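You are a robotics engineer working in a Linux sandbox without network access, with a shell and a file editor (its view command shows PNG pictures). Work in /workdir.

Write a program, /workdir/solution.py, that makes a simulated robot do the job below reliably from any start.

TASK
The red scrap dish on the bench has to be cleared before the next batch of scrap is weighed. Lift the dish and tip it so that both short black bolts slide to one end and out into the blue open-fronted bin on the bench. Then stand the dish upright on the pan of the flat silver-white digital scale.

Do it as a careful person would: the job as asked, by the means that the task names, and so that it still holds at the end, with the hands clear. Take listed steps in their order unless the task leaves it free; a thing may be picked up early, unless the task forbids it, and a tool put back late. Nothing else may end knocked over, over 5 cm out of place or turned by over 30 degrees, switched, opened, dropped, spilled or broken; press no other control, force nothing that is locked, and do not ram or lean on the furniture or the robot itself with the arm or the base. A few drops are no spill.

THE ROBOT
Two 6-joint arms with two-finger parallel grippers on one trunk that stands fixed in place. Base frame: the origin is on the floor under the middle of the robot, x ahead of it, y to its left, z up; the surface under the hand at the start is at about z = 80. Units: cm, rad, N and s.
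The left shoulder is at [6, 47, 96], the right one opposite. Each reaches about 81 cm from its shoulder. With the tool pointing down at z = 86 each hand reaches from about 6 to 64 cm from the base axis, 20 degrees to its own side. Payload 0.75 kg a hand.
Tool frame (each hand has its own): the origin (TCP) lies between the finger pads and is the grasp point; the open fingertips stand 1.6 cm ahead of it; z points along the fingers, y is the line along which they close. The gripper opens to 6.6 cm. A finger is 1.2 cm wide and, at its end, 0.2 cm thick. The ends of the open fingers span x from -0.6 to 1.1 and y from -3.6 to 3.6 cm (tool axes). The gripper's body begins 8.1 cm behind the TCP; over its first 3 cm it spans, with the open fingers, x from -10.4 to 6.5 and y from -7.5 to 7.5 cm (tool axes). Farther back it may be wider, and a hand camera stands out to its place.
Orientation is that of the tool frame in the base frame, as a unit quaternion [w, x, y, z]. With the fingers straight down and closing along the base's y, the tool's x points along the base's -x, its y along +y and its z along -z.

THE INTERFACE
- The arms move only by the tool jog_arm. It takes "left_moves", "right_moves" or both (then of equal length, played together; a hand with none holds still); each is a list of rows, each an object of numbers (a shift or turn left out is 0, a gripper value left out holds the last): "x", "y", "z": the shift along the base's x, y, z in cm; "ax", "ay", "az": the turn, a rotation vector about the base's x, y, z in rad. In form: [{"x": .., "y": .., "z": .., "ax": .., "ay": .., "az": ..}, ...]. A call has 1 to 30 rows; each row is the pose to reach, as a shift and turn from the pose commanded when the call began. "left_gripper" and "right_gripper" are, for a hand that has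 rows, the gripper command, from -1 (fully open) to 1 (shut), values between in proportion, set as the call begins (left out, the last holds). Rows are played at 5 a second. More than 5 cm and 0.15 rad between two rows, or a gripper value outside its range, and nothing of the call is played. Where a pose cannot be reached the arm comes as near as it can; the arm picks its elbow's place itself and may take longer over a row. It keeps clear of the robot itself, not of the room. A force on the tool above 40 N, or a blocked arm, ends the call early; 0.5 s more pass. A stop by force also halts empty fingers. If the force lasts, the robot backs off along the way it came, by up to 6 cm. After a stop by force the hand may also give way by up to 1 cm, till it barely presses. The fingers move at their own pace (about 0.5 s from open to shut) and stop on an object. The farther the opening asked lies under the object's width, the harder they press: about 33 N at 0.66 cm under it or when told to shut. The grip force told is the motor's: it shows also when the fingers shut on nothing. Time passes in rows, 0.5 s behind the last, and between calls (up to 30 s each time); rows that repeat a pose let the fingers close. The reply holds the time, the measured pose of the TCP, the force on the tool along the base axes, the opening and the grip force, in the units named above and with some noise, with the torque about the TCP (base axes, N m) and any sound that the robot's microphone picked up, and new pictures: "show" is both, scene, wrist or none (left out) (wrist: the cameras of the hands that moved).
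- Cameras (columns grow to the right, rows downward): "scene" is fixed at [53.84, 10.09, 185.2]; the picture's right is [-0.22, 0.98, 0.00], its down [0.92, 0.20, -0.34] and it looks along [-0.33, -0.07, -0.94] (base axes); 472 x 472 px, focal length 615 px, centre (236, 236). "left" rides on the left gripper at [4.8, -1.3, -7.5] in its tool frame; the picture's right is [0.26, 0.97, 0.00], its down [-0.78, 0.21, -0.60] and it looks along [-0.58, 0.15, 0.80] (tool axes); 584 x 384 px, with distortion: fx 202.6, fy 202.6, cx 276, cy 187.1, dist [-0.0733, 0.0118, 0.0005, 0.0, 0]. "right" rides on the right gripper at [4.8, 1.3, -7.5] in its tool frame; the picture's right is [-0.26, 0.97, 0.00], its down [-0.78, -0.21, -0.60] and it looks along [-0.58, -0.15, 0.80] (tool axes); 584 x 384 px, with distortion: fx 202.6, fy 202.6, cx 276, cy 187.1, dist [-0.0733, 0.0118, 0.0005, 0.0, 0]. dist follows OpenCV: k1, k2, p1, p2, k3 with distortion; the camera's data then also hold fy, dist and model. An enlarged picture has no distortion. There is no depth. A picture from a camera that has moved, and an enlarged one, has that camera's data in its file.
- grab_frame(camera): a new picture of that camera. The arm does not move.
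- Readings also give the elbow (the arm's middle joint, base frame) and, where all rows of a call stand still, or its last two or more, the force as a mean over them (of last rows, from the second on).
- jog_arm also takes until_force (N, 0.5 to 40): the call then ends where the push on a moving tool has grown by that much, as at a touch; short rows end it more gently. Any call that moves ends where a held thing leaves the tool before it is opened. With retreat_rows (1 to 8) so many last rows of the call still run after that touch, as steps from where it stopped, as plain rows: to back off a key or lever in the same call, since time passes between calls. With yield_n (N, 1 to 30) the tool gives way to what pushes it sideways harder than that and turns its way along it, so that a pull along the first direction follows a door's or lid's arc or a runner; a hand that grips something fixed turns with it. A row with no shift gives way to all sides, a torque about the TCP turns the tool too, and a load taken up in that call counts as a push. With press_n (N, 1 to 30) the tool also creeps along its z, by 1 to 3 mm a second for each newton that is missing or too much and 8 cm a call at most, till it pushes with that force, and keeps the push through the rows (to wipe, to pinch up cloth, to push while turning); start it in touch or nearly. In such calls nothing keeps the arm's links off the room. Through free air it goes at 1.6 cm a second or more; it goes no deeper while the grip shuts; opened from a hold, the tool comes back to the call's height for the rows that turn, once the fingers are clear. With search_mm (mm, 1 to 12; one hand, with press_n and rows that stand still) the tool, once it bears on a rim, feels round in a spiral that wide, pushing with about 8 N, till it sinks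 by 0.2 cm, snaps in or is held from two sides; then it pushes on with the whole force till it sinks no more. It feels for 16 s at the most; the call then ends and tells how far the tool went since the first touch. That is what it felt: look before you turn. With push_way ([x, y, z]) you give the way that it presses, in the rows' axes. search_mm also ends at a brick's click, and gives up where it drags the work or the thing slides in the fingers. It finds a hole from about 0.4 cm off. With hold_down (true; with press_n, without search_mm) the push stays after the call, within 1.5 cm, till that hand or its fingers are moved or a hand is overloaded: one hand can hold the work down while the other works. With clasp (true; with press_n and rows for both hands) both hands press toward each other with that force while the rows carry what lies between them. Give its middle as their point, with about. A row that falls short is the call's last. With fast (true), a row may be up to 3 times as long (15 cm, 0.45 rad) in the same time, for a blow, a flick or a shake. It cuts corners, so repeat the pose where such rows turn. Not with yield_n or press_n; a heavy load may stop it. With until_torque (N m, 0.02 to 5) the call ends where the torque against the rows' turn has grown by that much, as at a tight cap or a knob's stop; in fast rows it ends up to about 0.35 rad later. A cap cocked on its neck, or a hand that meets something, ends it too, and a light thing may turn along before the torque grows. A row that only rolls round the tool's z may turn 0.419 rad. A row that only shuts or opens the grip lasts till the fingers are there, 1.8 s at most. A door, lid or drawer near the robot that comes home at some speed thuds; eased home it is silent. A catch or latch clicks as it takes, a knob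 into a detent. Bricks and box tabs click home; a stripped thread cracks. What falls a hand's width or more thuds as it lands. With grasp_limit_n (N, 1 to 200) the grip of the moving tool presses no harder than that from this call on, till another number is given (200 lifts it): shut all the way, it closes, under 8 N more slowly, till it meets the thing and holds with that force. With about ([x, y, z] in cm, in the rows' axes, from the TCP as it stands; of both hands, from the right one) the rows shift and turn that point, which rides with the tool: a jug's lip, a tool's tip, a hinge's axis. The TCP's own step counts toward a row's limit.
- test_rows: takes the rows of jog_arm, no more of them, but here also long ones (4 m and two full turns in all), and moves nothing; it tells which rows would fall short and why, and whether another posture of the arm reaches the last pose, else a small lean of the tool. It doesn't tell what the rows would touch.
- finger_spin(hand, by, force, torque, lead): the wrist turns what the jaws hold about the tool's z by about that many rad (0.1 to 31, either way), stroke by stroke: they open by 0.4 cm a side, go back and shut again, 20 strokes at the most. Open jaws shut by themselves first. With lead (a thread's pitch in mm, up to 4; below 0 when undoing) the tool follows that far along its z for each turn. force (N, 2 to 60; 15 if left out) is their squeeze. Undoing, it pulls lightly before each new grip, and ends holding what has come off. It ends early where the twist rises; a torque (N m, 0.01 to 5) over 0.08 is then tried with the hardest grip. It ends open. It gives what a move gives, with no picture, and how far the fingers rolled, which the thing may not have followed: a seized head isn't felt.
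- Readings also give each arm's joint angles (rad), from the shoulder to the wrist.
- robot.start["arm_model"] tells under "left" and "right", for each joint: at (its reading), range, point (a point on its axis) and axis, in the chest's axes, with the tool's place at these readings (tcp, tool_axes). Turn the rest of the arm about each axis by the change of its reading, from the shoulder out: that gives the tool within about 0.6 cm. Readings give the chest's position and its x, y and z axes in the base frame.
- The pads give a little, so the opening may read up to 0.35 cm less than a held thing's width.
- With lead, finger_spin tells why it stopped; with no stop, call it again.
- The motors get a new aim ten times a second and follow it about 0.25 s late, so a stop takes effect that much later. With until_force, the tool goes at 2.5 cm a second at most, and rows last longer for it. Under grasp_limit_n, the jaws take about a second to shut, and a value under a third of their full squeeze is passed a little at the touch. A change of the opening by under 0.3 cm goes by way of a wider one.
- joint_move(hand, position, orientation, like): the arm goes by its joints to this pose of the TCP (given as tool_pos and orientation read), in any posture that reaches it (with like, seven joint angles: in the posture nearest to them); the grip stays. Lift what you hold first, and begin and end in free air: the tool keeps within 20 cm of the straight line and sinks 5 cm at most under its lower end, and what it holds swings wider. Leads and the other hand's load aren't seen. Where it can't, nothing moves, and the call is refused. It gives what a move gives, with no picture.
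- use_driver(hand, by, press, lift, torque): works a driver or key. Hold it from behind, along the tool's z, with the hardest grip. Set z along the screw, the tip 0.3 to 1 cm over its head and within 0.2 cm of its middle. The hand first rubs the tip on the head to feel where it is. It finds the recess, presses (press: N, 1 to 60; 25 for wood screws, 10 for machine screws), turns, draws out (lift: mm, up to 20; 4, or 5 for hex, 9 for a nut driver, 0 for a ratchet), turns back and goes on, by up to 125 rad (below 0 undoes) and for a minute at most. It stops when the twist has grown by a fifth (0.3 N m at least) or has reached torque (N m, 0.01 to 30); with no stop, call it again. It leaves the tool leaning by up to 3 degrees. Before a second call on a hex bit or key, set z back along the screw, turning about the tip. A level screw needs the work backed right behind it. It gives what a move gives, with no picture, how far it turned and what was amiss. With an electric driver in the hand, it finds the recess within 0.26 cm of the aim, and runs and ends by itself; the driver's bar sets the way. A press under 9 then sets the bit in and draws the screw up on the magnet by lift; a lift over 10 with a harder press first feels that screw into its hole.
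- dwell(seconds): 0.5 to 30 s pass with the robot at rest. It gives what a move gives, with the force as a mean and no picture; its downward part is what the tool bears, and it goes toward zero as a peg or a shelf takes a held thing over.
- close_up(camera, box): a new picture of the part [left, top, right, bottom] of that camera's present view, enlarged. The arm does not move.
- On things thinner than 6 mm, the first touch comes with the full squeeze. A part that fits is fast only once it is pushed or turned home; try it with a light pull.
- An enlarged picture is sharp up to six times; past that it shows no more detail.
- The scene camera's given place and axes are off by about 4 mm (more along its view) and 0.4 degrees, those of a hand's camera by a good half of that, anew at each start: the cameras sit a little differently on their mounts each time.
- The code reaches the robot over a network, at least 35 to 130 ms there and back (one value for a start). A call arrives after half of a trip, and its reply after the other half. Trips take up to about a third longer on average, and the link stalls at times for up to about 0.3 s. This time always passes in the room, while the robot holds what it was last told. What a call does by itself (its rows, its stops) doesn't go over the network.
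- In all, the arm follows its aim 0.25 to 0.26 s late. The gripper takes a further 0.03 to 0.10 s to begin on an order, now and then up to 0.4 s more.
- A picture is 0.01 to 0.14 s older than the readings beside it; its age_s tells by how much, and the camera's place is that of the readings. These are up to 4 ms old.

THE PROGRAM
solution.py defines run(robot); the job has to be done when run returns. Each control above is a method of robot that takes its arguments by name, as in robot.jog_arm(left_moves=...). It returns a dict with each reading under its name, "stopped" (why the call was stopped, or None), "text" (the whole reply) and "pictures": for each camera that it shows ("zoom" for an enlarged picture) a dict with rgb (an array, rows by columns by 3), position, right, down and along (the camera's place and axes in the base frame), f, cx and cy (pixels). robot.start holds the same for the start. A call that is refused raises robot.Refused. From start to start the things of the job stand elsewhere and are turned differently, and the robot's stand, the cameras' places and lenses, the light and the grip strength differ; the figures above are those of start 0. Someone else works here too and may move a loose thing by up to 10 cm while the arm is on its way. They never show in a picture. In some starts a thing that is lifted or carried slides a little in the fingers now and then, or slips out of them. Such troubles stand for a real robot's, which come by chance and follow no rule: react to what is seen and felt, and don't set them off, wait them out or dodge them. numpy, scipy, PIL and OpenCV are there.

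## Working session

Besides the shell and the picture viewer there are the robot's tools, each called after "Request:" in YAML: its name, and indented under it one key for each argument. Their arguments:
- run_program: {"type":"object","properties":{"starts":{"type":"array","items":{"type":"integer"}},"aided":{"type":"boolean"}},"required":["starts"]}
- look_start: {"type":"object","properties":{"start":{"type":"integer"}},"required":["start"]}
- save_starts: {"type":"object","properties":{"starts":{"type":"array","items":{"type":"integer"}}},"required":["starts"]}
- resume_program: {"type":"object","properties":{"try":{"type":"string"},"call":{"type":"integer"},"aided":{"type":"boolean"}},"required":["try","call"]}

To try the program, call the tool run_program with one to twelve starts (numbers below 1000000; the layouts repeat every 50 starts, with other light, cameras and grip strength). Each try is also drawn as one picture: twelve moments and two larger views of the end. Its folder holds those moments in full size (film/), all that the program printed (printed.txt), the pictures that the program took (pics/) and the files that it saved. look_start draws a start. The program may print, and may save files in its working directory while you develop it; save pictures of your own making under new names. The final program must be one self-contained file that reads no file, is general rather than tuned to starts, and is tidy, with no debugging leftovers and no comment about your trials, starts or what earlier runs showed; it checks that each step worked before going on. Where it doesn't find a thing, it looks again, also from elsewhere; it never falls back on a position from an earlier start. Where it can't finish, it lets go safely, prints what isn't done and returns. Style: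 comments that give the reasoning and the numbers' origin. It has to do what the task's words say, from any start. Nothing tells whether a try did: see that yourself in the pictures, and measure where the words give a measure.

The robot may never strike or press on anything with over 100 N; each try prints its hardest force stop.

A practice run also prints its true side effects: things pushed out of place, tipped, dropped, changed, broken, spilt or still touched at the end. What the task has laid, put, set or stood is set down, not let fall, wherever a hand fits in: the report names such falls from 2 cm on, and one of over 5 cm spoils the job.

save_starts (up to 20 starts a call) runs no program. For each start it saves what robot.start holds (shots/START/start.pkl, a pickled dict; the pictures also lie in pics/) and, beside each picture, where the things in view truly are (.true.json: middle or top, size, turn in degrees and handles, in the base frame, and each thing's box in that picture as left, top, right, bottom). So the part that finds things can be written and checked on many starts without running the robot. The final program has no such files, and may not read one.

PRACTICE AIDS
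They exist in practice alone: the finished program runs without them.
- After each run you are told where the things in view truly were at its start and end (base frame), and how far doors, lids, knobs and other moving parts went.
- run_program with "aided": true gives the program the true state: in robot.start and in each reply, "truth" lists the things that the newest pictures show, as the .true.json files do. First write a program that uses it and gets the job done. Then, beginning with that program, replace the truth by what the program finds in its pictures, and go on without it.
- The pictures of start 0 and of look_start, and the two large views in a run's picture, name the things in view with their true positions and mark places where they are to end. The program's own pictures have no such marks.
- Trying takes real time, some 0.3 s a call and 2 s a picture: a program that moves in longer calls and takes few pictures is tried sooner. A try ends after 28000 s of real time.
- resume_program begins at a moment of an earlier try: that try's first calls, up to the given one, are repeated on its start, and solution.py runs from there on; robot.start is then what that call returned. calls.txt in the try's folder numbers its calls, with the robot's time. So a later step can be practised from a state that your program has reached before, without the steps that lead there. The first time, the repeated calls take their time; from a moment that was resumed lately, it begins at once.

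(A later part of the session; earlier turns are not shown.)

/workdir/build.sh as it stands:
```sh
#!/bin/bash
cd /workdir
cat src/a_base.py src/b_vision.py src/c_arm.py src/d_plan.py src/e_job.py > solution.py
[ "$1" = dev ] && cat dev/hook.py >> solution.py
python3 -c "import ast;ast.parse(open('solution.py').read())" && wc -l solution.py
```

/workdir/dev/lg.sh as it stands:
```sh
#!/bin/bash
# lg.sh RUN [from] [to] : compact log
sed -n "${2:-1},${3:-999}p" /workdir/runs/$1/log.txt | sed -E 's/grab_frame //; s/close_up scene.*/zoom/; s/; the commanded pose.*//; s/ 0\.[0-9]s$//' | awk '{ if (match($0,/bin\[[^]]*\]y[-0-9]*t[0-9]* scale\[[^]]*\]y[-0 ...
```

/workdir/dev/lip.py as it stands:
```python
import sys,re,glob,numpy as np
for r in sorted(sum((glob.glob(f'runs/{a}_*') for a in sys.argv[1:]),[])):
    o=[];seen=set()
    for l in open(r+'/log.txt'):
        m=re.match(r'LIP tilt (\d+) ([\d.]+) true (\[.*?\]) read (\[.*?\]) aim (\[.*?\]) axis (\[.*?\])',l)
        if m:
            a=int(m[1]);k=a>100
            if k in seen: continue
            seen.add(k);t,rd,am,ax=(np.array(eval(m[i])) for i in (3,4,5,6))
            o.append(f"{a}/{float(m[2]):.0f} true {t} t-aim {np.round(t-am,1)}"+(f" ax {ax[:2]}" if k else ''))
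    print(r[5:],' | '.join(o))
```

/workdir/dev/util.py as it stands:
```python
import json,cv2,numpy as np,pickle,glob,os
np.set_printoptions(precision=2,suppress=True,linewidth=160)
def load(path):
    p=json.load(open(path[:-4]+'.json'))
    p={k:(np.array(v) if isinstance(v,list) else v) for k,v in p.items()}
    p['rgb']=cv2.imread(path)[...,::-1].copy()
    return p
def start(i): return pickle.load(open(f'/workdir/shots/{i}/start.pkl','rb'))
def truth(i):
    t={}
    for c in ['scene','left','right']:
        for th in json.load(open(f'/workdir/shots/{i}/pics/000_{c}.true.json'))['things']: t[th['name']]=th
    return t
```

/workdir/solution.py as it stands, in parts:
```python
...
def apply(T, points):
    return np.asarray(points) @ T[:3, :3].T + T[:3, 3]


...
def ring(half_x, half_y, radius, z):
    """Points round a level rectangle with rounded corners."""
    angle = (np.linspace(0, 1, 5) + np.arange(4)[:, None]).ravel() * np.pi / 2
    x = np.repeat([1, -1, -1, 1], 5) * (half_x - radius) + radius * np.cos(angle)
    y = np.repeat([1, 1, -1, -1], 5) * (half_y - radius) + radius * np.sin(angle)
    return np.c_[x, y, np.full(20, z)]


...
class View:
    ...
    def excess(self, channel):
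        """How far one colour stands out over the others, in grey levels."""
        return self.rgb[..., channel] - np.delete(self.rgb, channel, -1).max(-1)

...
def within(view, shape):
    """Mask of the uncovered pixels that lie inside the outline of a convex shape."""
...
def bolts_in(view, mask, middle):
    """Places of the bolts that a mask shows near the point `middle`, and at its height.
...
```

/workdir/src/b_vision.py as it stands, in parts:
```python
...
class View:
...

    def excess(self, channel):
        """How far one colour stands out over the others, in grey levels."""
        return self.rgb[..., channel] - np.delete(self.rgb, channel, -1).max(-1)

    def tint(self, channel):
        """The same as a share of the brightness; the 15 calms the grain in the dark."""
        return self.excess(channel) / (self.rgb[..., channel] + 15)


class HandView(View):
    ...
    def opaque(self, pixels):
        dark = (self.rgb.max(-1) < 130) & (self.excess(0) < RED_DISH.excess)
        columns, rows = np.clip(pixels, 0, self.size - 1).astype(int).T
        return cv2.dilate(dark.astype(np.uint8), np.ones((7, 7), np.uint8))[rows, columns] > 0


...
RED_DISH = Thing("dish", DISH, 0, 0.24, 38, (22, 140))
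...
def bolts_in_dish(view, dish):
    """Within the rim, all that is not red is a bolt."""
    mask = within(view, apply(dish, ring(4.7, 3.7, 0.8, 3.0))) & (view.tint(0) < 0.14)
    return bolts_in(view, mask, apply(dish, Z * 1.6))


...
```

View /workdir/dev/m.png

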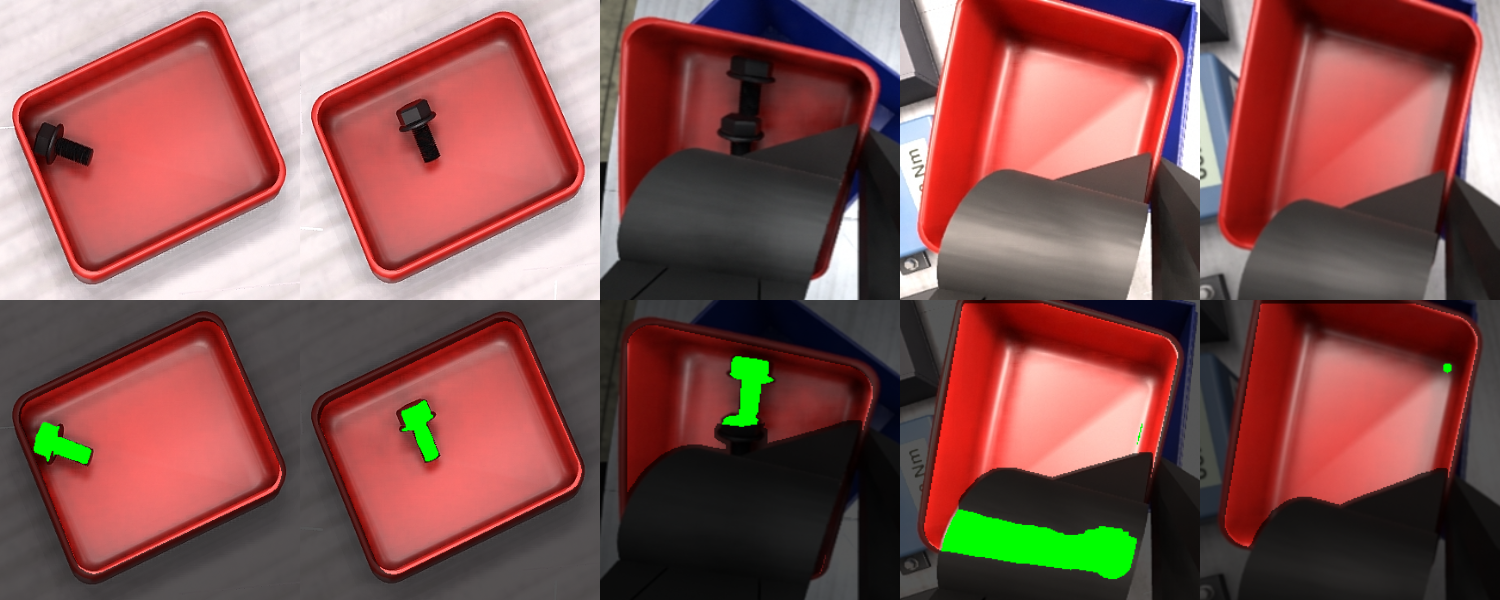

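```bash
cd /workdir && cat > dev/t25.py <<'EOF'
import sys; sys.path[:0]=['/workdir','/workdir/dev']
from util import *
from solution import *
D=pickle.load(open('/workdir/dev/dishviews.pkl','rb'))
ims=[]; rat=[]
for d in D:
    v=(View if d['cam']=='scene' else HandView)(d['cam'],load(d['path']),d['parts']); T=d['T']
    inside=within(v,apply(T,ring(4.7,3.7,0.8,3.0))); red=v.excess(0); med=np.median(red[inside]); R=v.rgb[...,0]; mr=np.median(R[inside])
    n=[len(bolts_in(v,inside&(red<0.33*med)&(R<f*mr),apply(T,Z*1.6))) for f in (0.4,0.5,0.6,0.7,0.8,1,9)]
    m=inside&(red<0.33*med)
    if n[-1] and d['cam']=='scene': rat.append(np.percentile(R[m],(50,90))/mr)
    if len(set(n))>1: print(d['path'][14:],d['old'],n,'med %.0f %.0f'%(med,mr))
print(np.max(rat,0),np.median(rat,0))
EOF
OMP_NUM_THREADS=1 python3 dev/t25.py
```

```text
010_start2/pics/004_zoom.png 2 [0, 2, 2, 2, 2, 2, 2] med 79 153
010_start3/pics/004_zoom.png 2 [0, 0, 2, 2, 2, 2, 2] med 71 150
010_start5/pics/004_zoom.png 2 [0, 2, 2, 2, 2, 2, 2] med 79 150
010_start6/pics/004_zoom.png 2 [0, 2, 2, 2, 2, 2, 2] med 85 164
010_start7/pics/004_zoom.png 2 [1, 2, 2, 2, 2, 2, 2] med 81 154
010_start9/pics/004_zoom.png 2 [0, 2, 2, 2, 2, 2, 2] med 92 175
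011_start10/pics/004_zoom.png 2 [0, 2, 2, 2, 2, 2, 2] med 76 150
011_start11/pics/004_zoom.png 2 [0, 0, 2, 2, 2, 2, 2] med 75 141
011_start12/pics/004_zoom.png 2 [0, 2, 2, 2, 2, 2, 2] med 82 166
011_start14/pics/004_zoom.png 2 [0, 2, 2, 2, 2, 2, 2] med 104 187
011_start15/pics/004_zoom.png 2 [0, 0, 2, 2, 2, 2, 2] med 75 148
011_start17/pics/004_zoom.png 2 [0, 2, 2, 2, 2, 2, 2] med 88 165
011_start18/pics/004_zoom.png 2 [0, 1, 2, 2, 2, 2, 2] med 86 161
011_start19/pics/004_zoom.png 2 [0, 0, 2, 2, 2, 2, 2] med 75 149
012_start12/pics/004_zoom.png 2 [0, 2, 2, 2, 2, 2, 2] med 82 166
012_start14/pics/004_zoom.png 2 [0, 2, 2, 2, 2, 2, 2] med 104 187
012_start17/pics/004_zoom.png 2 [0, 2, 2, 2, 2, 2, 2] med 88 165
012_start19/pics/004_zoom.png 2 [0, 0, 2, 2, 2, 2, 2] med 75 149
013_start53/pics/004_zoom.png 2 [0, 2, 2, 2, 2, 2, 2] med 84 158
013_start53/pics/023_zoom.png 2 [0, 2, 2, 2, 2, 2, 2] med 84 158
013_start56/pics/004_zoom.png 2 [0, 2, 2, 2, 2, 2, 2] med 89 149
013_start65/pics/004_zoom.png 2 [0, 2, 2, 2, 2, 2, 2] med 73 141
013_start65/pics/037_left.png 0 [0, 0, 0, 0, 2, 0, 0] med 109 216
013_start67/pics/004_zoom.png 2 [0, 0, 2, 2, 2, 2, 2] med 70 137
013_start69/pics/004_zoom.png 2 [0, 2, 2, 2, 2, 2, 2] med 80 153
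013_start69/pics/043_zoom.png 2 [0, 2, 2, 2, 2, 2, 2] med 82 151
014_start53/pics/004_zoom.png 2 [0, 2, 2, 2, 2, 2, 2] med 84 158
014_start53/pics/042_zoom.png 2 [0, 2, 2, 2, 2, 2, 2] med 85 158
014_start57/pics/004_zoom.png 2 [0, 2, 2, 2, 2, 2, 2] med 78 146
014_start59/pics/004_zoom.png 2 [0, 2, 2, 2, 2, 2, 2] med 88 168
014_start62/pics/004_zoom.png 2 [0, 2, 2, 2, 2, 2, 2] med 79 153
014_start67/pics/004_zoom.png 2 [0, 0, 2, 2, 2, 2, 2] med 70 137
014_start68/pics/004_zoom.png 2 [0, 2, 2, 2, 2, 2, 2] med 88 159
014_start69/pics/004_zoom.png 2 [0, 2, 2, 2, 2, 2, 2] med 80 153
014_start69/pics/042_zoom.png 2 [0, 2, 2, 2, 2, 2, 2] med 82 148
015_start50/pics/006_zoom.png 2 [0, 1, 2, 2, 2, 2, 2] med 70 127
015_start50/pics/068_zoom.png 2 [0, 2, 2, 2, 2, 2, 2] med 71 153
015_start50/pics/108_zoom.png 2 [0, 2, 2, 2, 2, 2, 2] med 71 153
015_start53/pics/007_zoom.png 2 [0, 1, 2, 2, 2, 2, 2] med 70 131
015_start58/pics/007_zoom.png 2 [0, 0, 2, 2, 2, 2, 2] med 85 147
[0.51 0.57] [0.43 0.49]
```

```bash
cd /workdir && python3 - <<'EOF'
p='src/b_vision.py'; s=open(p).read()
s=s.replace('''    """Within the rim, all that is not red is a bolt."""
    mask = within(view, apply(dish, ring(4.7, 3.7, 0.8, 3.0))) & (view.tint(0) < 0.14)
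    return bolts_in(view, mask, apply(dish, Z * 1.6))
''','''    """A bolt mirrors up to a fifth of the dish's red. Glare has as little, but is not dark."""
    rim, red = within(view, apply(dish, ring(4.7, 3.7, 0.8, 3.0))), view.excess(0)
    if not rim.any():
        return []
    return bolts_in(view, rim & view.dark() & (red < 0.33 * np.median(red[rim])),
                    apply(dish, Z * 1.6))
''')
s=s.replace('''    def excess(self, channel):
        """How far one colour''','''    def dark(self):
        """Fingers and bolts reach grey level 100 in bright light; the bench has 150 and more."""
        return self.rgb.max(-1) < 130

    def excess(self, channel):
        """How far one colour''')
s=s.replace('''        dark = (self.rgb.max(-1) < 130) & (self.excess(0) < RED_DISH.excess)
''','''        finger = self.dark() & (self.excess(0) < RED_DISH.excess)
''').replace("return cv2.dilate(dark.astype(np.uint8), np.ones((7, 7), np.uint8))[rows, columns] > 0","return cv2.dilate(finger.astype(np.uint8), np.ones((7, 7), np.uint8))[rows, columns] > 0")
open(p,'w').write(s)
EOF
./build.sh dev; cat > dev/t25.py <<'EOF'
import sys; sys.path[:0]=['/workdir','/workdir/dev']
from util import *
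from solution import *
D=pickle.load(open('/workdir/dev/dishviews.pkl','rb'))
rat=[]
for d in D:
    v=(View if d['cam']=='scene' else HandView)(d['cam'],load(d['path']),d['parts']); T=d['T']
    inside=within(v,apply(T,ring(4.7,3.7,0.8,3.0))); red=v.excess(0); med=np.median(red[inside]); R=v.rgb.max(-1)
    n=len(bolts_in_dish(v,T)); m=inside&(red<0.33*med)
    if n and d['cam']=='scene': rat.append(np.percentile(R[m],(50,90,97)))
    if n!=max(d['old'],0): print(d['path'][14:],d['old'],n)
print(np.max(rat,0),np.median(rat,0))
EOF
OMP_NUM_THREADS=1 python3 dev/t25.py
```

```text
1396 solution.py
011_start14/pics/245_zoom.png 0 1
011_start14/pics/385_zoom.png 0 1
013_start53/pics/052_left.png 2 1
015_start53/pics/040_zoom.png 1 2
[81.4  93.82 95.36] [67.29 79.21 79.91]
```

Request:
run_program:
  starts: [100,101,102,103,104,105,106,107,108,109,110,111]
  aided: true

```text
start 100: the program ran to its end; ended at 190 s after 169 calls; force stops 0; side effects: none; picture: runs/016_start100/film.png
truly, at the start (base frame, cm): scrap dish middle [35.0, 5.0, 81.5], turned -90.0 degrees; reject bin middle [33.1, 24.4, 83.7], turned -103.0 degrees; short reject bolt middle [35.0, 6.5, 81.6], turned -90.0 degrees; short reject bolt middle [35.0, 3.5, 81.6], turned -90.0 degrees; digital scale pan top [37.8, -17.0, 81.8], turned -90.0 degrees; digital scale tare button middle [27.4, -22.5, 81.9], slid to -0.0 (shut 0.0, open 0.2); digital scale middle [36.0, -17.0, 80.9], turned -90.0 degrees; flange bolt middle [54.5, 20.5, 82.6], turned -90.0 degrees; flange bolt middle [54.5, 16.0, 82.6], turned -67.0 degrees; direction switch middle [61.4, 44.0, 107.5], slid to 0.0 (shut 0.0, open 1.2); flange bolt middle [54.5, 11.5, 82.6], turned -44.0 degrees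; left nest clamp middle [60.5, -6.9, 88.2], turned to 0.0 degrees (shut 0.0, open 100.0); flange bolt middle [58.0, 20.5, 82.6], turned -21.0 degrees; battery pack middle [62.0, 47.0, 111.9], turned -90.0 degrees; flange bolt middle [58.0, 16.0, 82.6], turned 2.0 degrees; alignment pin middle [54.5, 0.0, 82.7], turned -70.0 degrees
truly, at the end (base frame, cm): scrap dish middle [37.7, -17.0, 83.3], turned -82.0 degrees; reject bin middle [33.2, 24.4, 83.7], turned -104.0 degrees; short reject bolt middle [30.7, 29.1, 81.2], turned -159.0 degrees; short reject bolt middle [37.6, 25.9, 81.2], turned 9.0 degrees; digital scale pan top [37.8, -17.0, 81.8], turned -90.0 degrees; digital scale tare button middle [27.4, -22.5, 81.9], slid to -0.0 (shut 0.0, open 0.2); digital scale middle [36.0, -17.0, 80.9], turned -90.0 degrees
truly, parts that move: digital scale tare button slides from 0 (shut) to 2 (open) mm: -0 at the start, -0 to -0 on the way, -0 at the end; direction switch slides from 0 (shut) to 12 (open) mm: 0 at the start, 0 to 0 on the way, 0 at the end; left nest clamp turns from 0 (shut) to 100 (open) degrees: 0 at the start, 0 to 0 on the way, 0 at the end; test bolt turns from 0 (shut) to 790 (open) degrees: 0 at the start, 0 to 0 on the way, 0 at the end
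Setback: the dish is not where it was.
Done: both bolts are in the bin and the dish stands on the scale.

start 101: the program ran to its end; ended at 108 s after 92 calls; force stops 0; side effects: none; picture: runs/016_start101/film.png
truly, at the start (base frame, cm): scrap dish middle [35.0, 0.0, 81.5], turned -90.0 degrees; reject bin middle [31.8, 31.8, 83.7], turned 87.0 degrees; short reject bolt middle [35.0, 1.5, 81.6], turned -90.0 degrees; short reject bolt middle [35.0, -1.5, 81.6], turned -90.0 degrees; digital scale pan top [37.8, -22.0, 81.8], turned -90.0 degrees; digital scale middle [36.0, -22.0, 80.9], turned -90.0 degrees; digital scale tare button middle [27.4, -27.5, 81.9], slid to -0.0 (shut 0.0, open 0.2); left nest clamp middle [60.5, -11.9, 88.2], turned to 0.0 degrees (shut 0.0, open 100.0); alignment pin middle [54.5, -5.0, 82.7], turned -70.0 degrees; alignment pin middle [54.5, -1.5, 82.7], turned -90.0 degrees; flange bolt middle [54.5, 11.0, 82.6], turned -67.0 degrees; flange bolt middle [54.5, 15.5, 82.6], turned -90.0 degrees; flange bolt middle [54.5, 6.5, 82.6], turned -44.0 degrees; direction switch middle [61.4, 39.0, 107.5], slid to 0.0 (shut 0.0, open 1.2)
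truly, at the end (base frame, cm): scrap dish middle [37.9, -22.0, 83.3], turned -89.0 degrees; reject bin middle [31.8, 31.8, 83.7], turned 87.0 degrees; short reject bolt middle [28.2, 29.0, 81.7], turned 21.0 degrees; short reject bolt middle [36.6, 35.0, 81.2], turned 80.0 degrees; digital scale pan top [37.8, -22.0, 81.8], turned -90.0 degrees; digital scale tare button middle [27.4, -27.5, 81.9], slid to -0.0 (shut 0.0, open 0.2); digital scale middle [36.0, -22.0, 80.9], turned -90.0 degrees
truly, parts that move: digital scale tare button slides from 0 (shut) to 2 (open) mm: -0 at the start, -0 to -0 on the way, -0 at the end; left nest clamp turns from 0 (shut) to 100 (open) degrees: 0 at the start, 0 to 0 on the way, 0 at the end; direction switch slides from 0 (shut) to 12 (open) mm: 0 at the start, 0 to 0 on the way, 0 at the end; test bolt turns from 0 (shut) to 790 (open) degrees: 0 at the start, 0 to 0 on the way, 0 at the end; left bench drawer slides from 0 (shut) to 330 (open) mm: 0 at the start, 0 to 0 on the way, 0 at the end; right bench drawer slides from 0 (shut) to 330 (open) mm: 0 at the start, 0 to 0 on the way, 0 at the end
Done: both bolts are in the bin and the dish stands on the scale.

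start 102: the program ran to its end; ended at 139 s after 126 calls; force stops 0; side effects: none; picture: runs/016_start102/film.png
truly, at the start (base frame, cm): scrap dish middle [40.0, 0.0, 81.5], turned -90.0 degrees; reject bin middle [37.4, 22.4, 83.7], turned 133.0 degrees; short reject bolt middle [40.0, 1.5, 81.6], turned -90.0 degrees; short reject bolt middle [40.0, -1.5, 81.6], turned -90.0 degrees; digital scale pan top [42.8, -22.0, 81.8], turned -90.0 degrees; digital scale tare button middle [32.4, -27.5, 81.9], slid to -0.0 (shut 0.0, open 0.2); digital scale middle [41.0, -22.0, 80.9], turned -90.0 degrees; flange bolt middle [59.5, 11.0, 82.6], turned -67.0 degrees; flange bolt middle [59.5, 6.5, 82.6], turned -44.0 degrees; flange bolt middle [59.5, 15.5, 82.6], turned -90.0 degrees
truly, at the end (base frame, cm): scrap dish middle [43.2, -21.9, 83.3], turned -88.0 degrees; reject bin middle [37.3, 22.3, 83.7], turned 133.0 degrees; short reject bolt middle [32.1, 22.2, 81.4], turned 138.0 degrees; short reject bolt middle [39.3, 20.8, 81.2], turned -80.0 degrees; digital scale pan top [42.8, -22.0, 81.8], turned -90.0 degrees; digital scale tare button middle [32.4, -27.5, 81.9], slid to -0.0 (shut 0.0, open 0.2); digital scale middle [41.0, -22.0, 80.9], turned -90.0 degrees
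truly, parts that move: digital scale tare button slides from 0 (shut) to 2 (open) mm: -0 at the start, -0 to -0 on the way, -0 at the end; left nest clamp turns from 0 (shut) to 100 (open) degrees: 0 at the start, 0 to 0 on the way, 0 at the end; test bolt turns from 0 (shut) to 790 (open) degrees: 0 at the start, 0 to 0 on the way, 0 at the end; right bench drawer slides from 0 (shut) to 330 (open) mm: 0 at the start, 0 to 0 on the way, 0 at the end
Done: both bolts are in the bin and the dish stands on the scale.

start 103: the program ran to its end; ended at 201 s after 179 calls; force stops 0; side effects: none; picture: runs/016_start103/film.png
truly, at the start (base frame, cm): scrap dish middle [35.0, 0.0, 81.5], turned -90.0 degrees; reject bin middle [38.8, 20.0, 83.7], turned 61.0 degrees; short reject bolt middle [35.0, 1.5, 81.6], turned -90.0 degrees; short reject bolt middle [35.0, -1.5, 81.6], turned -90.0 degrees; digital scale pan top [37.8, -22.0, 81.8], turned -90.0 degrees; digital scale tare button middle [27.4, -27.5, 81.9], slid to -0.0 (shut 0.0, open 0.2); digital scale middle [36.0, -22.0, 80.9], turned -90.0 degrees; flange bolt middle [54.5, 11.0, 82.6], turned -67.0 degrees; flange bolt middle [54.5, 15.5, 82.6], turned -90.0 degrees; flange bolt middle [54.5, 6.5, 82.6], turned -44.0 degrees; left nest clamp middle [60.5, -11.9, 88.2], turned to 0.0 degrees (shut 0.0, open 100.0); alignment pin middle [54.5, -5.0, 82.7], turned -70.0 degrees; flange bolt middle [58.0, 11.0, 82.6], turned 2.0 degrees; flange bolt middle [58.0, 15.5, 82.6], turned -21.0 degrees; flange bolt middle [58.0, 6.5, 82.6], turned 25.0 degrees; alignment pin middle [54.5, -1.5, 82.7], turned -90.0 degrees
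truly, at the end (base frame, cm): scrap dish middle [37.9, -21.6, 83.3], turned -90.0 degrees; reject bin middle [38.8, 20.0, 83.7], turned 61.0 degrees; short reject bolt middle [43.1, 20.3, 81.4], turned 23.0 degrees; short reject bolt middle [37.4, 24.8, 81.4], turned 173.0 degrees; digital scale pan top [37.8, -22.0, 81.8], turned -90.0 degrees; digital scale tare button middle [27.4, -27.5, 81.9], slid to -0.0 (shut 0.0, open 0.2); digital scale middle [36.0, -22.0, 80.9], turned -90.0 degrees
truly, parts that move: digital scale tare button slides from 0 (shut) to 2 (open) mm: -0 at the start, -0 to -0 on the way, -0 at the end; left nest clamp turns from 0 (shut) to 100 (open) degrees: 0 at the start, 0 to 0 on the way, 0 at the end; test bolt turns from 0 (shut) to 790 (open) degrees: 0 at the start, 0 to 0 on the way, 0 at the end; right bench drawer slides from 0 (shut) to 330 (open) mm: 0 at the start, 0 to 0 on the way, 0 at the end
Setback: the dish is not in the fingers.
Done: both bolts are in the bin and the dish stands on the scale.

start 104: the program ran to its end; ended at 111 s after 92 calls; force stops 0; side effects: none; picture: runs/016_start104/film.png
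truly, at the start (base frame, cm): scrap dish middle [40.0, -5.0, 81.5], turned -90.0 degrees; reject bin middle [36.9, 20.8, 83.7], turned -179.0 degrees; short reject bolt middle [40.0, -3.5, 81.6], turned -90.0 degrees; short reject bolt middle [40.0, -6.5, 81.6], turned -90.0 degrees; digital scale pan top [42.8, -27.0, 81.8], turned -90.0 degrees; digital scale tare button middle [32.4, -32.5, 81.9], slid to -0.0 (shut 0.0, open 0.2); digital scale middle [41.0, -27.0, 80.9], turned -90.0 degrees; left nest clamp middle [65.5, -17.0, 88.2], turned to 0.0 degrees (shut 0.0, open 100.0); alignment pin middle [59.5, -10.0, 82.7], turned -70.0 degrees; flange bolt middle [59.5, 6.0, 82.6], turned -67.0 degrees; flange bolt middle [59.5, 10.5, 82.6], turned -90.0 degrees; alignment pin middle [59.5, -6.5, 82.7], turned -90.0 degrees; flange bolt middle [59.5, 1.5, 82.6], turned -44.0 degrees
truly, at the end (base frame, cm): scrap dish middle [42.9, -27.0, 83.3], turned -98.0 degrees; reject bin middle [36.8, 20.8, 83.7], turned -179.0 degrees; short reject bolt middle [37.9, 14.7, 81.2], turned -112.0 degrees; short reject bolt middle [37.8, 23.8, 81.2], turned -158.0 degrees; digital scale pan top [42.8, -27.0, 81.8], turned -90.0 degrees; digital scale tare button middle [32.4, -32.5, 81.9], slid to -0.0 (shut 0.0, open 0.2); digital scale middle [41.0, -27.0, 80.9], turned -90.0 degrees
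truly, parts that move: digital scale tare button slides from 0 (shut) to 2 (open) mm: -0 at the start, -0 to -0 on the way, -0 at the end; left nest clamp turns from 0 (shut) to 100 (open) degrees: 0 at the start, 0 to 0 on the way, 0 at the end; test bolt turns from 0 (shut) to 790 (open) degrees: 0 at the start, 0 to 0 on the way, 0 at the end; right bench drawer slides from 0 (shut) to 330 (open) mm: 0 at the start, 0 to 0 on the way, 0 at the end
Done: both bolts are in the bin and the dish stands on the scale.

start 105: the program ran to its end; ended at 113 s after 98 calls; force stops 0; side effects: none; picture: runs/016_start105/film.png
truly, at the start (base frame, cm): scrap dish middle [35.0, -5.0, 81.5], turned -90.0 degrees; reject bin middle [38.0, 24.8, 83.7], turned -98.0 degrees; short reject bolt middle [35.0, -3.5, 81.6], turned -90.0 degrees; short reject bolt middle [35.0, -6.5, 81.6], turned -90.0 degrees; digital scale pan top [37.8, -27.0, 81.8], turned -90.0 degrees; digital scale middle [36.0, -27.0, 80.9], turned -90.0 degrees; digital scale tare button middle [27.4, -32.5, 81.9], slid to -0.0 (shut 0.0, open 0.2); flange bolt middle [54.5, 10.5, 82.6], turned -90.0 degrees; flange bolt middle [54.5, 6.0, 82.6], turned -67.0 degrees; flange bolt middle [54.5, 1.5, 82.6], turned -44.0 degrees; direction switch middle [61.4, 34.0, 107.5], slid to 0.0 (shut 0.0, open 1.2); flange bolt middle [58.0, 10.5, 82.6], turned -21.0 degrees; flange bolt middle [58.0, 6.0, 82.6], turned 2.0 degrees; alignment pin middle [54.5, -10.0, 82.7], turned -70.0 degrees; alignment pin middle [54.5, -6.5, 82.7], turned -90.0 degrees; left nest clamp middle [60.5, -16.9, 88.2], turned to 0.0 degrees (shut 0.0, open 100.0)
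truly, at the end (base frame, cm): scrap dish middle [38.0, -26.6, 83.3], turned -87.0 degrees; reject bin middle [38.1, 25.1, 83.7], turned -98.0 degrees; short reject bolt middle [40.6, 25.4, 81.2], turned -175.0 degrees; short reject bolt middle [38.7, 22.2, 81.2], turned 139.0 degrees; digital scale pan top [37.8, -27.0, 81.8], turned -90.0 degrees; digital scale tare button middle [27.4, -32.5, 81.9], slid to -0.0 (shut 0.0, open 0.2); digital scale middle [36.0, -27.0, 80.9], turned -90.0 degrees
truly, parts that move: digital scale tare button slides from 0 (shut) to 2 (open) mm: -0 at the start, -0 to -0 on the way, -0 at the end; direction switch slides from 0 (shut) to 12 (open) mm: 0 at the start, 0 to 0 on the way, 0 at the end; left nest clamp turns from 0 (shut) to 100 (open) degrees: 0 at the start, 0 to 0 on the way, 0 at the end; test bolt turns from 0 (shut) to 790 (open) degrees: 0 at the start, 0 to 0 on the way, 0 at the end
Done: both bolts are in the bin and the dish stands on the scale.

start 106: the program ran to its end; ended at 112 s after 97 calls; force stops 0; side effects: none; picture: runs/016_start106/film.png
truly, at the start (base frame, cm): scrap dish middle [35.0, 0.0, 81.5], turned -90.0 degrees; reject bin middle [34.7, 22.4, 83.7], turned -100.0 degrees; short reject bolt middle [35.0, 1.5, 81.6], turned -90.0 degrees; short reject bolt middle [35.0, -1.5, 81.6], turned -90.0 degrees; digital scale pan top [37.8, -22.0, 81.8], turned -90.0 degrees; digital scale middle [36.0, -22.0, 80.9], turned -90.0 degrees; digital scale tare button middle [27.4, -27.5, 81.9], slid to -0.0 (shut 0.0, open 0.2); direction switch middle [61.4, 39.0, 107.5], slid to 0.0 (shut 0.0, open 1.2); flange bolt middle [54.5, 15.5, 82.6], turned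 -90.0 degrees; flange bolt middle [54.5, 11.0, 82.6], turned -67.0 degrees; flange bolt middle [54.5, 6.5, 82.6], turned -44.0 degrees; battery pack middle [62.0, 42.0, 111.9], turned -90.0 degrees; flange bolt middle [58.0, 15.5, 82.6], turned -21.0 degrees; flange bolt middle [58.0, 11.0, 82.6], turned 2.0 degrees; test bolt middle [60.0, 27.5, 85.6], turned to 0.0 degrees (shut 0.0, open 790.0); flange bolt middle [58.0, 6.5, 82.6], turned 25.0 degrees
truly, at the end (base frame, cm): scrap dish middle [38.2, -22.5, 83.3], turned -98.0 degrees; reject bin middle [34.7, 22.4, 83.7], turned -100.0 degrees; short reject bolt middle [34.4, 18.3, 81.2], turned -17.0 degrees; short reject bolt middle [30.2, 19.1, 81.2], turned -178.0 degrees; digital scale pan top [37.8, -22.0, 81.8], turned -90.0 degrees; digital scale tare button middle [27.4, -27.5, 81.9], slid to -0.0 (shut 0.0, open 0.2); digital scale middle [36.0, -22.0, 80.9], turned -90.0 degrees
truly, parts that move: digital scale tare button slides from 0 (shut) to 2 (open) mm: -0 at the start, -0 to -0 on the way, -0 at the end; direction switch slides from 0 (shut) to 12 (open) mm: 0 at the start, 0 to 0 on the way, 0 at the end; test bolt turns from 0 (shut) to 790 (open) degrees: 0 at the start, 0 to 0 on the way, 0 at the end; left nest clamp turns from 0 (shut) to 100 (open) degrees: 0 at the start, 0 to 0 on the way, 0 at the end
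Done: both bolts are in the bin and the dish stands on the scale.

start 107: the program ran to its end; ended at 101 s after 92 calls; force stops 0; side effects: none; picture: runs/016_start107/film.png
truly, at the start (base frame, cm): scrap dish middle [35.0, 5.0, 81.5], turned -90.0 degrees; reject bin middle [37.5, 33.5, 83.7], turned -151.0 degrees; short reject bolt middle [35.0, 6.5, 81.6], turned -90.0 degrees; short reject bolt middle [35.0, 3.5, 81.6], turned -90.0 degrees; digital scale pan top [37.8, -17.0, 81.8], turned -90.0 degrees; digital scale middle [36.0, -17.0, 80.9], turned -90.0 degrees; digital scale tare button middle [27.4, -22.5, 81.9], slid to -0.0 (shut 0.0, open 0.2); flange bolt middle [54.5, 16.0, 82.6], turned -67.0 degrees; flange bolt middle [54.5, 20.5, 82.6], turned -90.0 degrees; flange bolt middle [54.5, 11.5, 82.6], turned -44.0 degrees; left nest clamp middle [60.5, -6.9, 88.2], turned to 0.0 degrees (shut 0.0, open 100.0); alignment pin middle [54.5, 0.0, 82.7], turned -70.0 degrees; flange bolt middle [58.0, 16.0, 82.6], turned 2.0 degrees; flange bolt middle [58.0, 20.5, 82.6], turned -21.0 degrees; direction switch middle [61.4, 44.0, 107.5], slid to 0.0 (shut 0.0, open 1.2); flange bolt middle [58.0, 11.5, 82.6], turned 25.0 degrees
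truly, at the end (base frame, cm): scrap dish middle [37.6, -16.7, 83.3], turned -90.0 degrees; reject bin middle [37.5, 33.5, 83.7], turned -151.0 degrees; short reject bolt middle [42.8, 29.1, 81.2], turned 145.0 degrees; short reject bolt middle [37.2, 33.4, 81.2], turned -65.0 degrees; digital scale pan top [37.8, -17.0, 81.8], turned -90.0 degrees; digital scale tare button middle [27.4, -22.5, 81.9], slid to -0.0 (shut 0.0, open 0.2); digital scale middle [36.0, -17.0, 80.9], turned -90.0 degrees
truly, parts that move: digital scale tare button slides from 0 (shut) to 2 (open) mm: -0 at the start, -0 to -0 on the way, -0 at the end; left nest clamp turns from 0 (shut) to 100 (open) degrees: 0 at the start, 0 to 0 on the way, 0 at the end; direction switch slides from 0 (shut) to 12 (open) mm: 0 at the start, 0 to 0 on the way, 0 at the end; test bolt turns from 0 (shut) to 790 (open) degrees: 0 at the start, 0 to 0 on the way, 0 at the end
Done: both bolts are in the bin and the dish stands on the scale.

start 108: the program ran to its end; ended at 108 s after 92 calls; force stops 0; side effects: none; picture: runs/016_start108/film.png
truly, at the start (base frame, cm): scrap dish middle [35.0, 0.0, 81.5], turned -90.0 degrees; reject bin middle [34.8, 31.4, 83.7], turned 124.0 degrees; short reject bolt middle [35.0, 1.5, 81.6], turned -90.0 degrees; short reject bolt middle [35.0, -1.5, 81.6], turned -90.0 degrees; digital scale pan top [37.8, -22.0, 81.8], turned -90.0 degrees; digital scale middle [36.0, -22.0, 80.9], turned -90.0 degrees; digital scale tare button middle [27.4, -27.5, 81.9], slid to -0.0 (shut 0.0, open 0.2); direction switch middle [61.4, 39.0, 107.5], slid to 0.0 (shut 0.0, open 1.2); flange bolt middle [54.5, 15.5, 82.6], turned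 -90.0 degrees; flange bolt middle [54.5, 11.0, 82.6], turned -67.0 degrees; battery pack middle [62.0, 42.0, 111.9], turned -90.0 degrees; flange bolt middle [54.5, 6.5, 82.6], turned -44.0 degrees; left nest clamp middle [60.5, -11.9, 88.2], turned to 0.0 degrees (shut 0.0, open 100.0); flange bolt middle [58.0, 15.5, 82.6], turned -21.0 degrees; alignment pin middle [54.5, -5.0, 82.7], turned -70.0 degrees; flange bolt middle [58.0, 11.0, 82.6], turned 2.0 degrees
truly, at the end (base frame, cm): scrap dish middle [37.9, -21.5, 83.3], turned -86.0 degrees; reject bin middle [34.8, 31.4, 83.7], turned 124.0 degrees; short reject bolt middle [29.9, 28.1, 81.4], turned 57.0 degrees; short reject bolt middle [31.3, 27.5, 81.7], turned 67.0 degrees; digital scale pan top [37.8, -22.0, 81.8], turned -90.0 degrees; digital scale tare button middle [27.4, -27.5, 81.9], slid to -0.0 (shut 0.0, open 0.2); digital scale middle [36.0, -22.0, 80.9], turned -90.0 degrees
truly, parts that move: digital scale tare button slides from 0 (shut) to 2 (open) mm: -0 at the start, -0 to -0 on the way, -0 at the end; direction switch slides from 0 (shut) to 12 (open) mm: 0 at the start, 0 to 0 on the way, 0 at the end; left nest clamp turns from 0 (shut) to 100 (open) degrees: 0 at the start, 0 to 0 on the way, 0 at the end; test bolt turns from 0 (shut) to 790 (open) degrees: 0 at the start, 0 to 0 on the way, 0 at the end; left bench drawer slides from 0 (shut) to 330 (open) mm: 0 at the start, 0 to 0 on the way, 0 at the end
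Done: both bolts are in the bin and the dish stands on the scale.

start 109: the program ran to its end; ended at 110 s after 103 calls; force stops 0; side effects: none; picture: runs/016_start109/film.png
truly, at the start (base frame, cm): scrap dish middle [35.0, 0.0, 81.5], turned -90.0 degrees; reject bin middle [36.1, 34.2, 83.7], turned -95.0 degrees; short reject bolt middle [35.0, 1.5, 81.6], turned -90.0 degrees; short reject bolt middle [35.0, -1.5, 81.6], turned -90.0 degrees; digital scale pan top [37.8, -22.0, 81.8], turned -90.0 degrees; digital scale middle [36.0, -22.0, 80.9], turned -90.0 degrees; digital scale tare button middle [27.4, -27.5, 81.9], slid to -0.0 (shut 0.0, open 0.2); direction switch middle [61.4, 39.0, 107.5], slid to 0.0 (shut 0.0, open 1.2); flange bolt middle [54.5, 15.5, 82.6], turned -90.0 degrees; battery pack middle [62.0, 42.0, 111.9], turned -90.0 degrees; flange bolt middle [54.5, 11.0, 82.6], turned -67.0 degrees; flange bolt middle [54.5, 6.5, 82.6], turned -44.0 degrees; alignment pin middle [54.5, -5.0, 82.7], turned -70.0 degrees; left nest clamp middle [60.5, -11.9, 88.2], turned to 0.0 degrees (shut 0.0, open 100.0); alignment pin middle [54.5, -1.5, 82.7], turned -90.0 degrees; flange bolt middle [58.0, 15.5, 82.6], turned -21.0 degrees
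truly, at the end (base frame, cm): scrap dish middle [37.5, -22.0, 83.3], turned -92.0 degrees; reject bin middle [36.1, 34.2, 83.7], turned -95.0 degrees; short reject bolt middle [36.6, 31.3, 81.4], turned 39.0 degrees; short reject bolt middle [39.0, 38.1, 81.4], turned -59.0 degrees; digital scale pan top [37.8, -22.0, 81.8], turned -90.0 degrees; digital scale tare button middle [27.4, -27.5, 81.9], slid to -0.0 (shut 0.0, open 0.2); digital scale middle [36.0, -22.0, 80.9], turned -90.0 degrees
truly, parts that move: digital scale tare button slides from 0 (shut) to 2 (open) mm: -0 at the start, -0 to -0 on the way, -0 at the end; direction switch slides from 0 (shut) to 12 (open) mm: 0 at the start, 0 to 0 on the way, 0 at the end; left nest clamp turns from 0 (shut) to 100 (open) degrees: 0 at the start, 0 to 0 on the way, 0 at the end; test bolt turns from 0 (shut) to 790 (open) degrees: 0 at the start, 0 to 0 on the way, 0 at the end; left bench drawer slides from 0 (shut) to 330 (open) mm: 0 at the start, 0 to 0 on the way, 0 at the end; right bench drawer slides from 0 (shut) to 330 (open) mm: 0 at the start, 0 to 0 on the way, 0 at the end
Done: both bolts are in the bin and the dish stands on the scale.

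start 110: the program ran to its end; ended at 155 s after 137 calls; force stops 0; side effects: none; picture: runs/016_start110/film.png
truly, at the start (base frame, cm): scrap dish middle [40.0, 0.0, 81.5], turned -90.0 degrees; reject bin middle [41.6, 25.7, 83.7], turned -15.0 degrees; short reject bolt middle [40.0, 1.5, 81.6], turned -90.0 degrees; short reject bolt middle [40.0, -1.5, 81.6], turned -90.0 degrees; digital scale pan top [42.8, -22.0, 81.8], turned -90.0 degrees; digital scale tare button middle [32.4, -27.5, 81.9], slid to -0.0 (shut 0.0, open 0.2); digital scale middle [41.0, -22.0, 80.9], turned -90.0 degrees; alignment pin middle [59.5, -5.0, 82.7], turned -70.0 degrees; flange bolt middle [59.5, 11.0, 82.6], turned -67.0 degrees; flange bolt middle [59.5, 15.5, 82.6], turned -90.0 degrees; alignment pin middle [59.5, -1.5, 82.7], turned -90.0 degrees; flange bolt middle [59.5, 6.5, 82.6], turned -44.0 degrees; left nest clamp middle [65.5, -12.0, 88.2], turned to 0.0 degrees (shut 0.0, open 100.0)
truly, at the end (base frame, cm): scrap dish middle [43.5, -21.2, 83.3], turned -85.0 degrees; reject bin middle [41.7, 25.7, 83.7], turned -15.0 degrees; short reject bolt middle [43.9, 31.9, 81.2], turned -38.0 degrees; short reject bolt middle [43.1, 25.1, 81.7], turned -137.0 degrees; digital scale pan top [42.8, -22.0, 81.8], turned -90.0 degrees; digital scale tare button middle [32.4, -27.5, 81.9], slid to -0.0 (shut 0.0, open 0.2); digital scale middle [41.0, -22.0, 80.9], turned -90.0 degrees
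truly, parts that move: digital scale tare button slides from 0 (shut) to 2 (open) mm: -0 at the start, -0 to -0 on the way, -0 at the end; left nest clamp turns from 0 (shut) to 100 (open) degrees: 0 at the start, 0 to 0 on the way, 0 at the end; test bolt turns from 0 (shut) to 790 (open) degrees: 0 at the start, 0 to 0 on the way, 0 at the end
Setback: the dish has been moved.
Done: both bolts are in the bin and the dish stands on the scale.

start 111: the program ran to its end; ended at 120 s after 109 calls; force stops 0; side effects: none; picture: runs/016_start111/film.png
truly, at the start (base frame, cm): scrap dish middle [35.0, 5.0, 81.5], turned -90.0 degrees; reject bin middle [41.1, 27.5, 83.7], turned 93.0 degrees; short reject bolt middle [35.0, 6.5, 81.6], turned -90.0 degrees; short reject bolt middle [35.0, 3.5, 81.6], turned -90.0 degrees; digital scale pan top [37.8, -17.0, 81.8], turned -90.0 degrees; digital scale middle [36.0, -17.0, 80.9], turned -90.0 degrees; digital scale tare button middle [27.4, -22.5, 81.9], slid to -0.0 (shut 0.0, open 0.2); flange bolt middle [54.5, 20.5, 82.6], turned -90.0 degrees; flange bolt middle [54.5, 16.0, 82.6], turned -67.0 degrees; flange bolt middle [54.5, 11.5, 82.6], turned -44.0 degrees; direction switch middle [61.4, 44.0, 107.5], slid to 0.0 (shut 0.0, open 1.2); left nest clamp middle [60.5, -6.9, 88.2], turned to 0.0 degrees (shut 0.0, open 100.0); flange bolt middle [58.0, 20.5, 82.6], turned -21.0 degrees; alignment pin middle [54.5, 0.0, 82.7], turned -70.0 degrees; flange bolt middle [58.0, 16.0, 82.6], turned 2.0 degrees; flange bolt middle [58.0, 11.5, 82.6], turned 25.0 degrees
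truly, at the end (base frame, cm): scrap dish middle [37.5, -16.9, 83.3], turned -87.0 degrees; reject bin middle [41.1, 27.5, 83.7], turned 93.0 degrees; short reject bolt middle [34.3, 26.9, 81.2], turned -29.0 degrees; short reject bolt middle [37.6, 24.1, 81.2], turned -60.0 degrees; digital scale pan top [37.8, -17.0, 81.8], turned -90.0 degrees; digital scale tare button middle [27.4, -22.5, 81.9], slid to -0.0 (shut 0.0, open 0.2); digital scale middle [36.0, -17.0, 80.9], turned -90.0 degrees
truly, parts that move: digital scale tare button slides from 0 (shut) to 2 (open) mm: -0 at the start, -0 to -0 on the way, -0 at the end; direction switch slides from 0 (shut) to 12 (open) mm: 0 at the start, 0 to 0 on the way, 0 at the end; left nest clamp turns from 0 (shut) to 100 (open) degrees: 0 at the start, 0 to 0 on the way, 0 at the end; test bolt turns from 0 (shut) to 790 (open) degrees: 0 at the start, 0 to 0 on the way, 0 at the end
Setback: the dish has been moved.
Done: both bolts are in the bin and the dish stands on the scale.
```

```bash
cd /workdir; python3 dev/lip.py 016; W=170 dev/lg.sh 016_start103 | grep -B6 -A9 '!!!' | cut -c1-160;  grep -o "^ *[0-9]* grab_frame.*bin\[[^]]*\]y[-0-9]*\|^LIP.*\|^> .*" runs/016_start105/log.txt | sed 's/grab_frame//; s/, /,/g' | cut -c1-190 | sed -n 1,24p
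```

```text
016_start100 70/70 true [ 1.3  2.  12.1] t-aim [-0.5 -0.1  1.2] | 125/127 true [ 0.9  1.7 10.1] t-aim [-0.7  0.2  1. ] ax [-0.12 -0.99]
016_start101 69/69 true [-0.4  2.1 11.2] t-aim [0.3 0.5 0.3] | 125/122 true [-0.4  1.8  9.6] t-aim [0.3 0.7 0.5] ax [ 0.03 -1.  ]
016_start102 70/68 true [ 0.2 -0.4 10.9] t-aim [ 0.6 -0.5  0. ] | 125/123 true [ 0.4 -0.3  9.7] t-aim [ 1.  -0.9  0.6] ax [ 1.   -0.07]
016_start103 69/66 true [-1.   2.2  9.3] t-aim [ 0.1  0.9 -1.6] | 125/122 true [-1.7  1.7  8.2] t-aim [-1.2  1.4 -0.9] ax [ 0.3  -0.95]
016_start104 69/69 true [-1.1  0.4 10.5] t-aim [-0.1 -0.7 -0.4] | 125/124 true [-1.2  0.6  9.9] t-aim [ 0.  -0.7  0.8] ax [ 0.31 -0.95]
016_start105 70/69 true [-0.1  0.6 10.7] t-aim [ 0.1 -0.2 -0.2] | 125/124 true [1.5 1.3 9.4] t-aim [-0.2 -0.2  0.3] ax [0.06 1.  ]
016_start106 69/64 true [0.9 0.2 9.1] t-aim [ 0.2 -0.8 -1.8] | 125/122 true [2.  0.5 8.5] t-aim [ 1.2 -1.9 -0.6] ax [-0.16  0.99]
016_start107 70/69 true [-0.7  0.9 11.4] t-aim [0.1 0.3 0.5] | 125/124 true [-1.2 -0.1  9.3] t-aim [ 0.2 -0.5  0.2] ax [ 0.35 -0.94]
016_start108 70/69 true [-0.   0.4 11.5] t-aim [-0.4  0.5  0.6] | 125/119 true [0.3 0.  8.9] t-aim [ 0.2  0.6 -0.2] ax [1.  0.1]
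016_start109 70/69 true [ 0.3  1.1 11.6] t-aim [-0.5  0.3  0.7] | 125/124 true [1.6 1.5 8.8] t-aim [-0.3  0.  -0.3] ax [0.11 0.99]
016_start110 69/69 true [-0.7  0.8  9.6] t-aim [-0.8  0.4 -1.3] | 125/125 true [-0.   0.1  9.3] t-aim [-0.6  0.   0.2] ax [1.   0.07]
016_start111 70/66 true [ 0.2  1.1 11. ] t-aim [0.8 0.2 0.1] | 125/123 true [-1.9  2.1  7.9] t-aim [-0.1  1.3 -1.2] ax [-0.24 -0.97]
 80 l 5 t 88.8 [29.46,0.32,82.89] F [2.4,-4.0,6.2] q [0.76,0.57,1.96] w 2.37 0.1  
 81 left dish[32.9,-0.8,81.5]y-96t0 
 = track dish [33.3,0.1,79.9]y89t4 1.00
 82 l 5 t 90.8 [29.44,0.32,82.7] F [-0.3,0.4,6.0] q [0.77,0.57,1.95] w 0.21 29.5  
 83 l 5 t 92.4 [28.88,1.04,84.33] F [-1.3,1.6,-11.4] q [0.67,0.65,2.07] w 0.45 0.6  
 84 left dish[32.1,-0.2,81.9]y-99t5  b[[32.7,1.2,82.0],[32.1,-1.8,82.0]]
!!! the dish is not in the fingers
> round
 85 l 5 t 94.2 [28.98,0.98,84.54] F [-0.8,-1.3,-8.5] q [0.67,0.65,2.07] w 2.43 0.1  
 86 l 6 t 96.0 [29.19,0.62,92.46] F [-0.8,0.6,-9.7] q [0.53,0.83,2.26] w 2.43 0.1  
 87 l 14 t 99.4 [17.11,23.63,112.16] F [8.0,-9.5,7.9] q [0.0,1.76,1.13] w 2.43 0.1  
 88 scene dish[32.2,-0.1,81.5]y-96t0  b[[34.3,1.2,81.3],[32.2,-1.6,81.6]]
 = find_standing dish [32.0,-0.2,80.0]y84t0 1.00
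 89 zoom
 = bolts_in_dish [[32.1,-2.0,81.6],[34.5,0.9,81.6]]
 = find_standing bin [38.6,19.9,80.0]y61t0 1.00
> round
    3  scene dish[35.0,-5.0,81.5]y-90t0 bin[38.0,24.8,83.7]y-98
> take left
    6  left dish[35.0,-5.0,81.5]y-90t0 bin[38.0,24.8,83.7]y-98
    8  left dish[35.0,-5.0,81.5]y-90t0 bin[38.0,24.8,83.7]y-98
    10  left dish[35.0,-5.0,81.5]y-90t0 bin[38.0,24.8,83.7]y-98
    12  left dish[35.0,-5.0,81.5]y-90t0 bin[38.0,24.8,83.7]y-98
    15  left dish[35.0,-5.0,81.5]y-90t0 bin[38.0,24.8,83.7]y-98
    18  left dish[34.0,-4.3,83.1]y-90t3 bin[38.0,24.8,83.7]y-98
    19  scene dish[34.0,-4.3,83.1]y-90t3 bin[38.0,24.8,83.7]y-98
> tip left
    22  left dish[37.1,20.3,91.5]y85t4 bin[38.0,24.8,83.7]y-98
    23  scene dish[37.1,20.3,91.5]y85t4 bin[38.0,24.8,83.7]y-98
LIP tilt 70 69 true [-0.1,0.6,10.7] read [-0.3,0.5,10.5] aim [-0.2,0.8,10.9] axis [0.05,1.0,-0.04] bolts [[2.2,2.9,11.3],[2.1,1.2,11.4]]
    26  left dish[38.2,21.7,94.9]y97t69 bin[38.0,24.8,83.7]y-98
    27  scene dish[38.2,21.7,94.9]y97t69 bin[38.0,24.8,83.7]y-98
LIP tilt 90 89 true [0.7,2.2,9.8] read [0.8,1.7,9.7] aim [0.9,2.0,9.1] axis [0.05,1.0,-0.01] bolts [[2.6,4.7,11.1],[2.5,2.9,11.2]]
    30  scene dish[39.8,22.3,94.8]y157t89 bin[38.0,24.8,83.7]y-98
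LIP tilt 125 124 true [1.5,1.3,9.4] read [1.7,0.9,9.6] aim [1.7,1.5,9.1] axis [0.06,1.0,-0.02] bolts [[-0.6,2.4,1.2],[2.9,1.2,1.2]]
    35  left dish[37.1,20.2,92.8]y84t4 bin[38.1,25.1,83.7]y-98
> stand left
    38  left dish[34.3,0.3,85.5]y-84t3 bin[38.1,25.1,83.7]y-98
    39  scene dish[34.3,0.3,85.5]y-84t3 bin[38.1,25.1,83.7]y-98
> lower left
```

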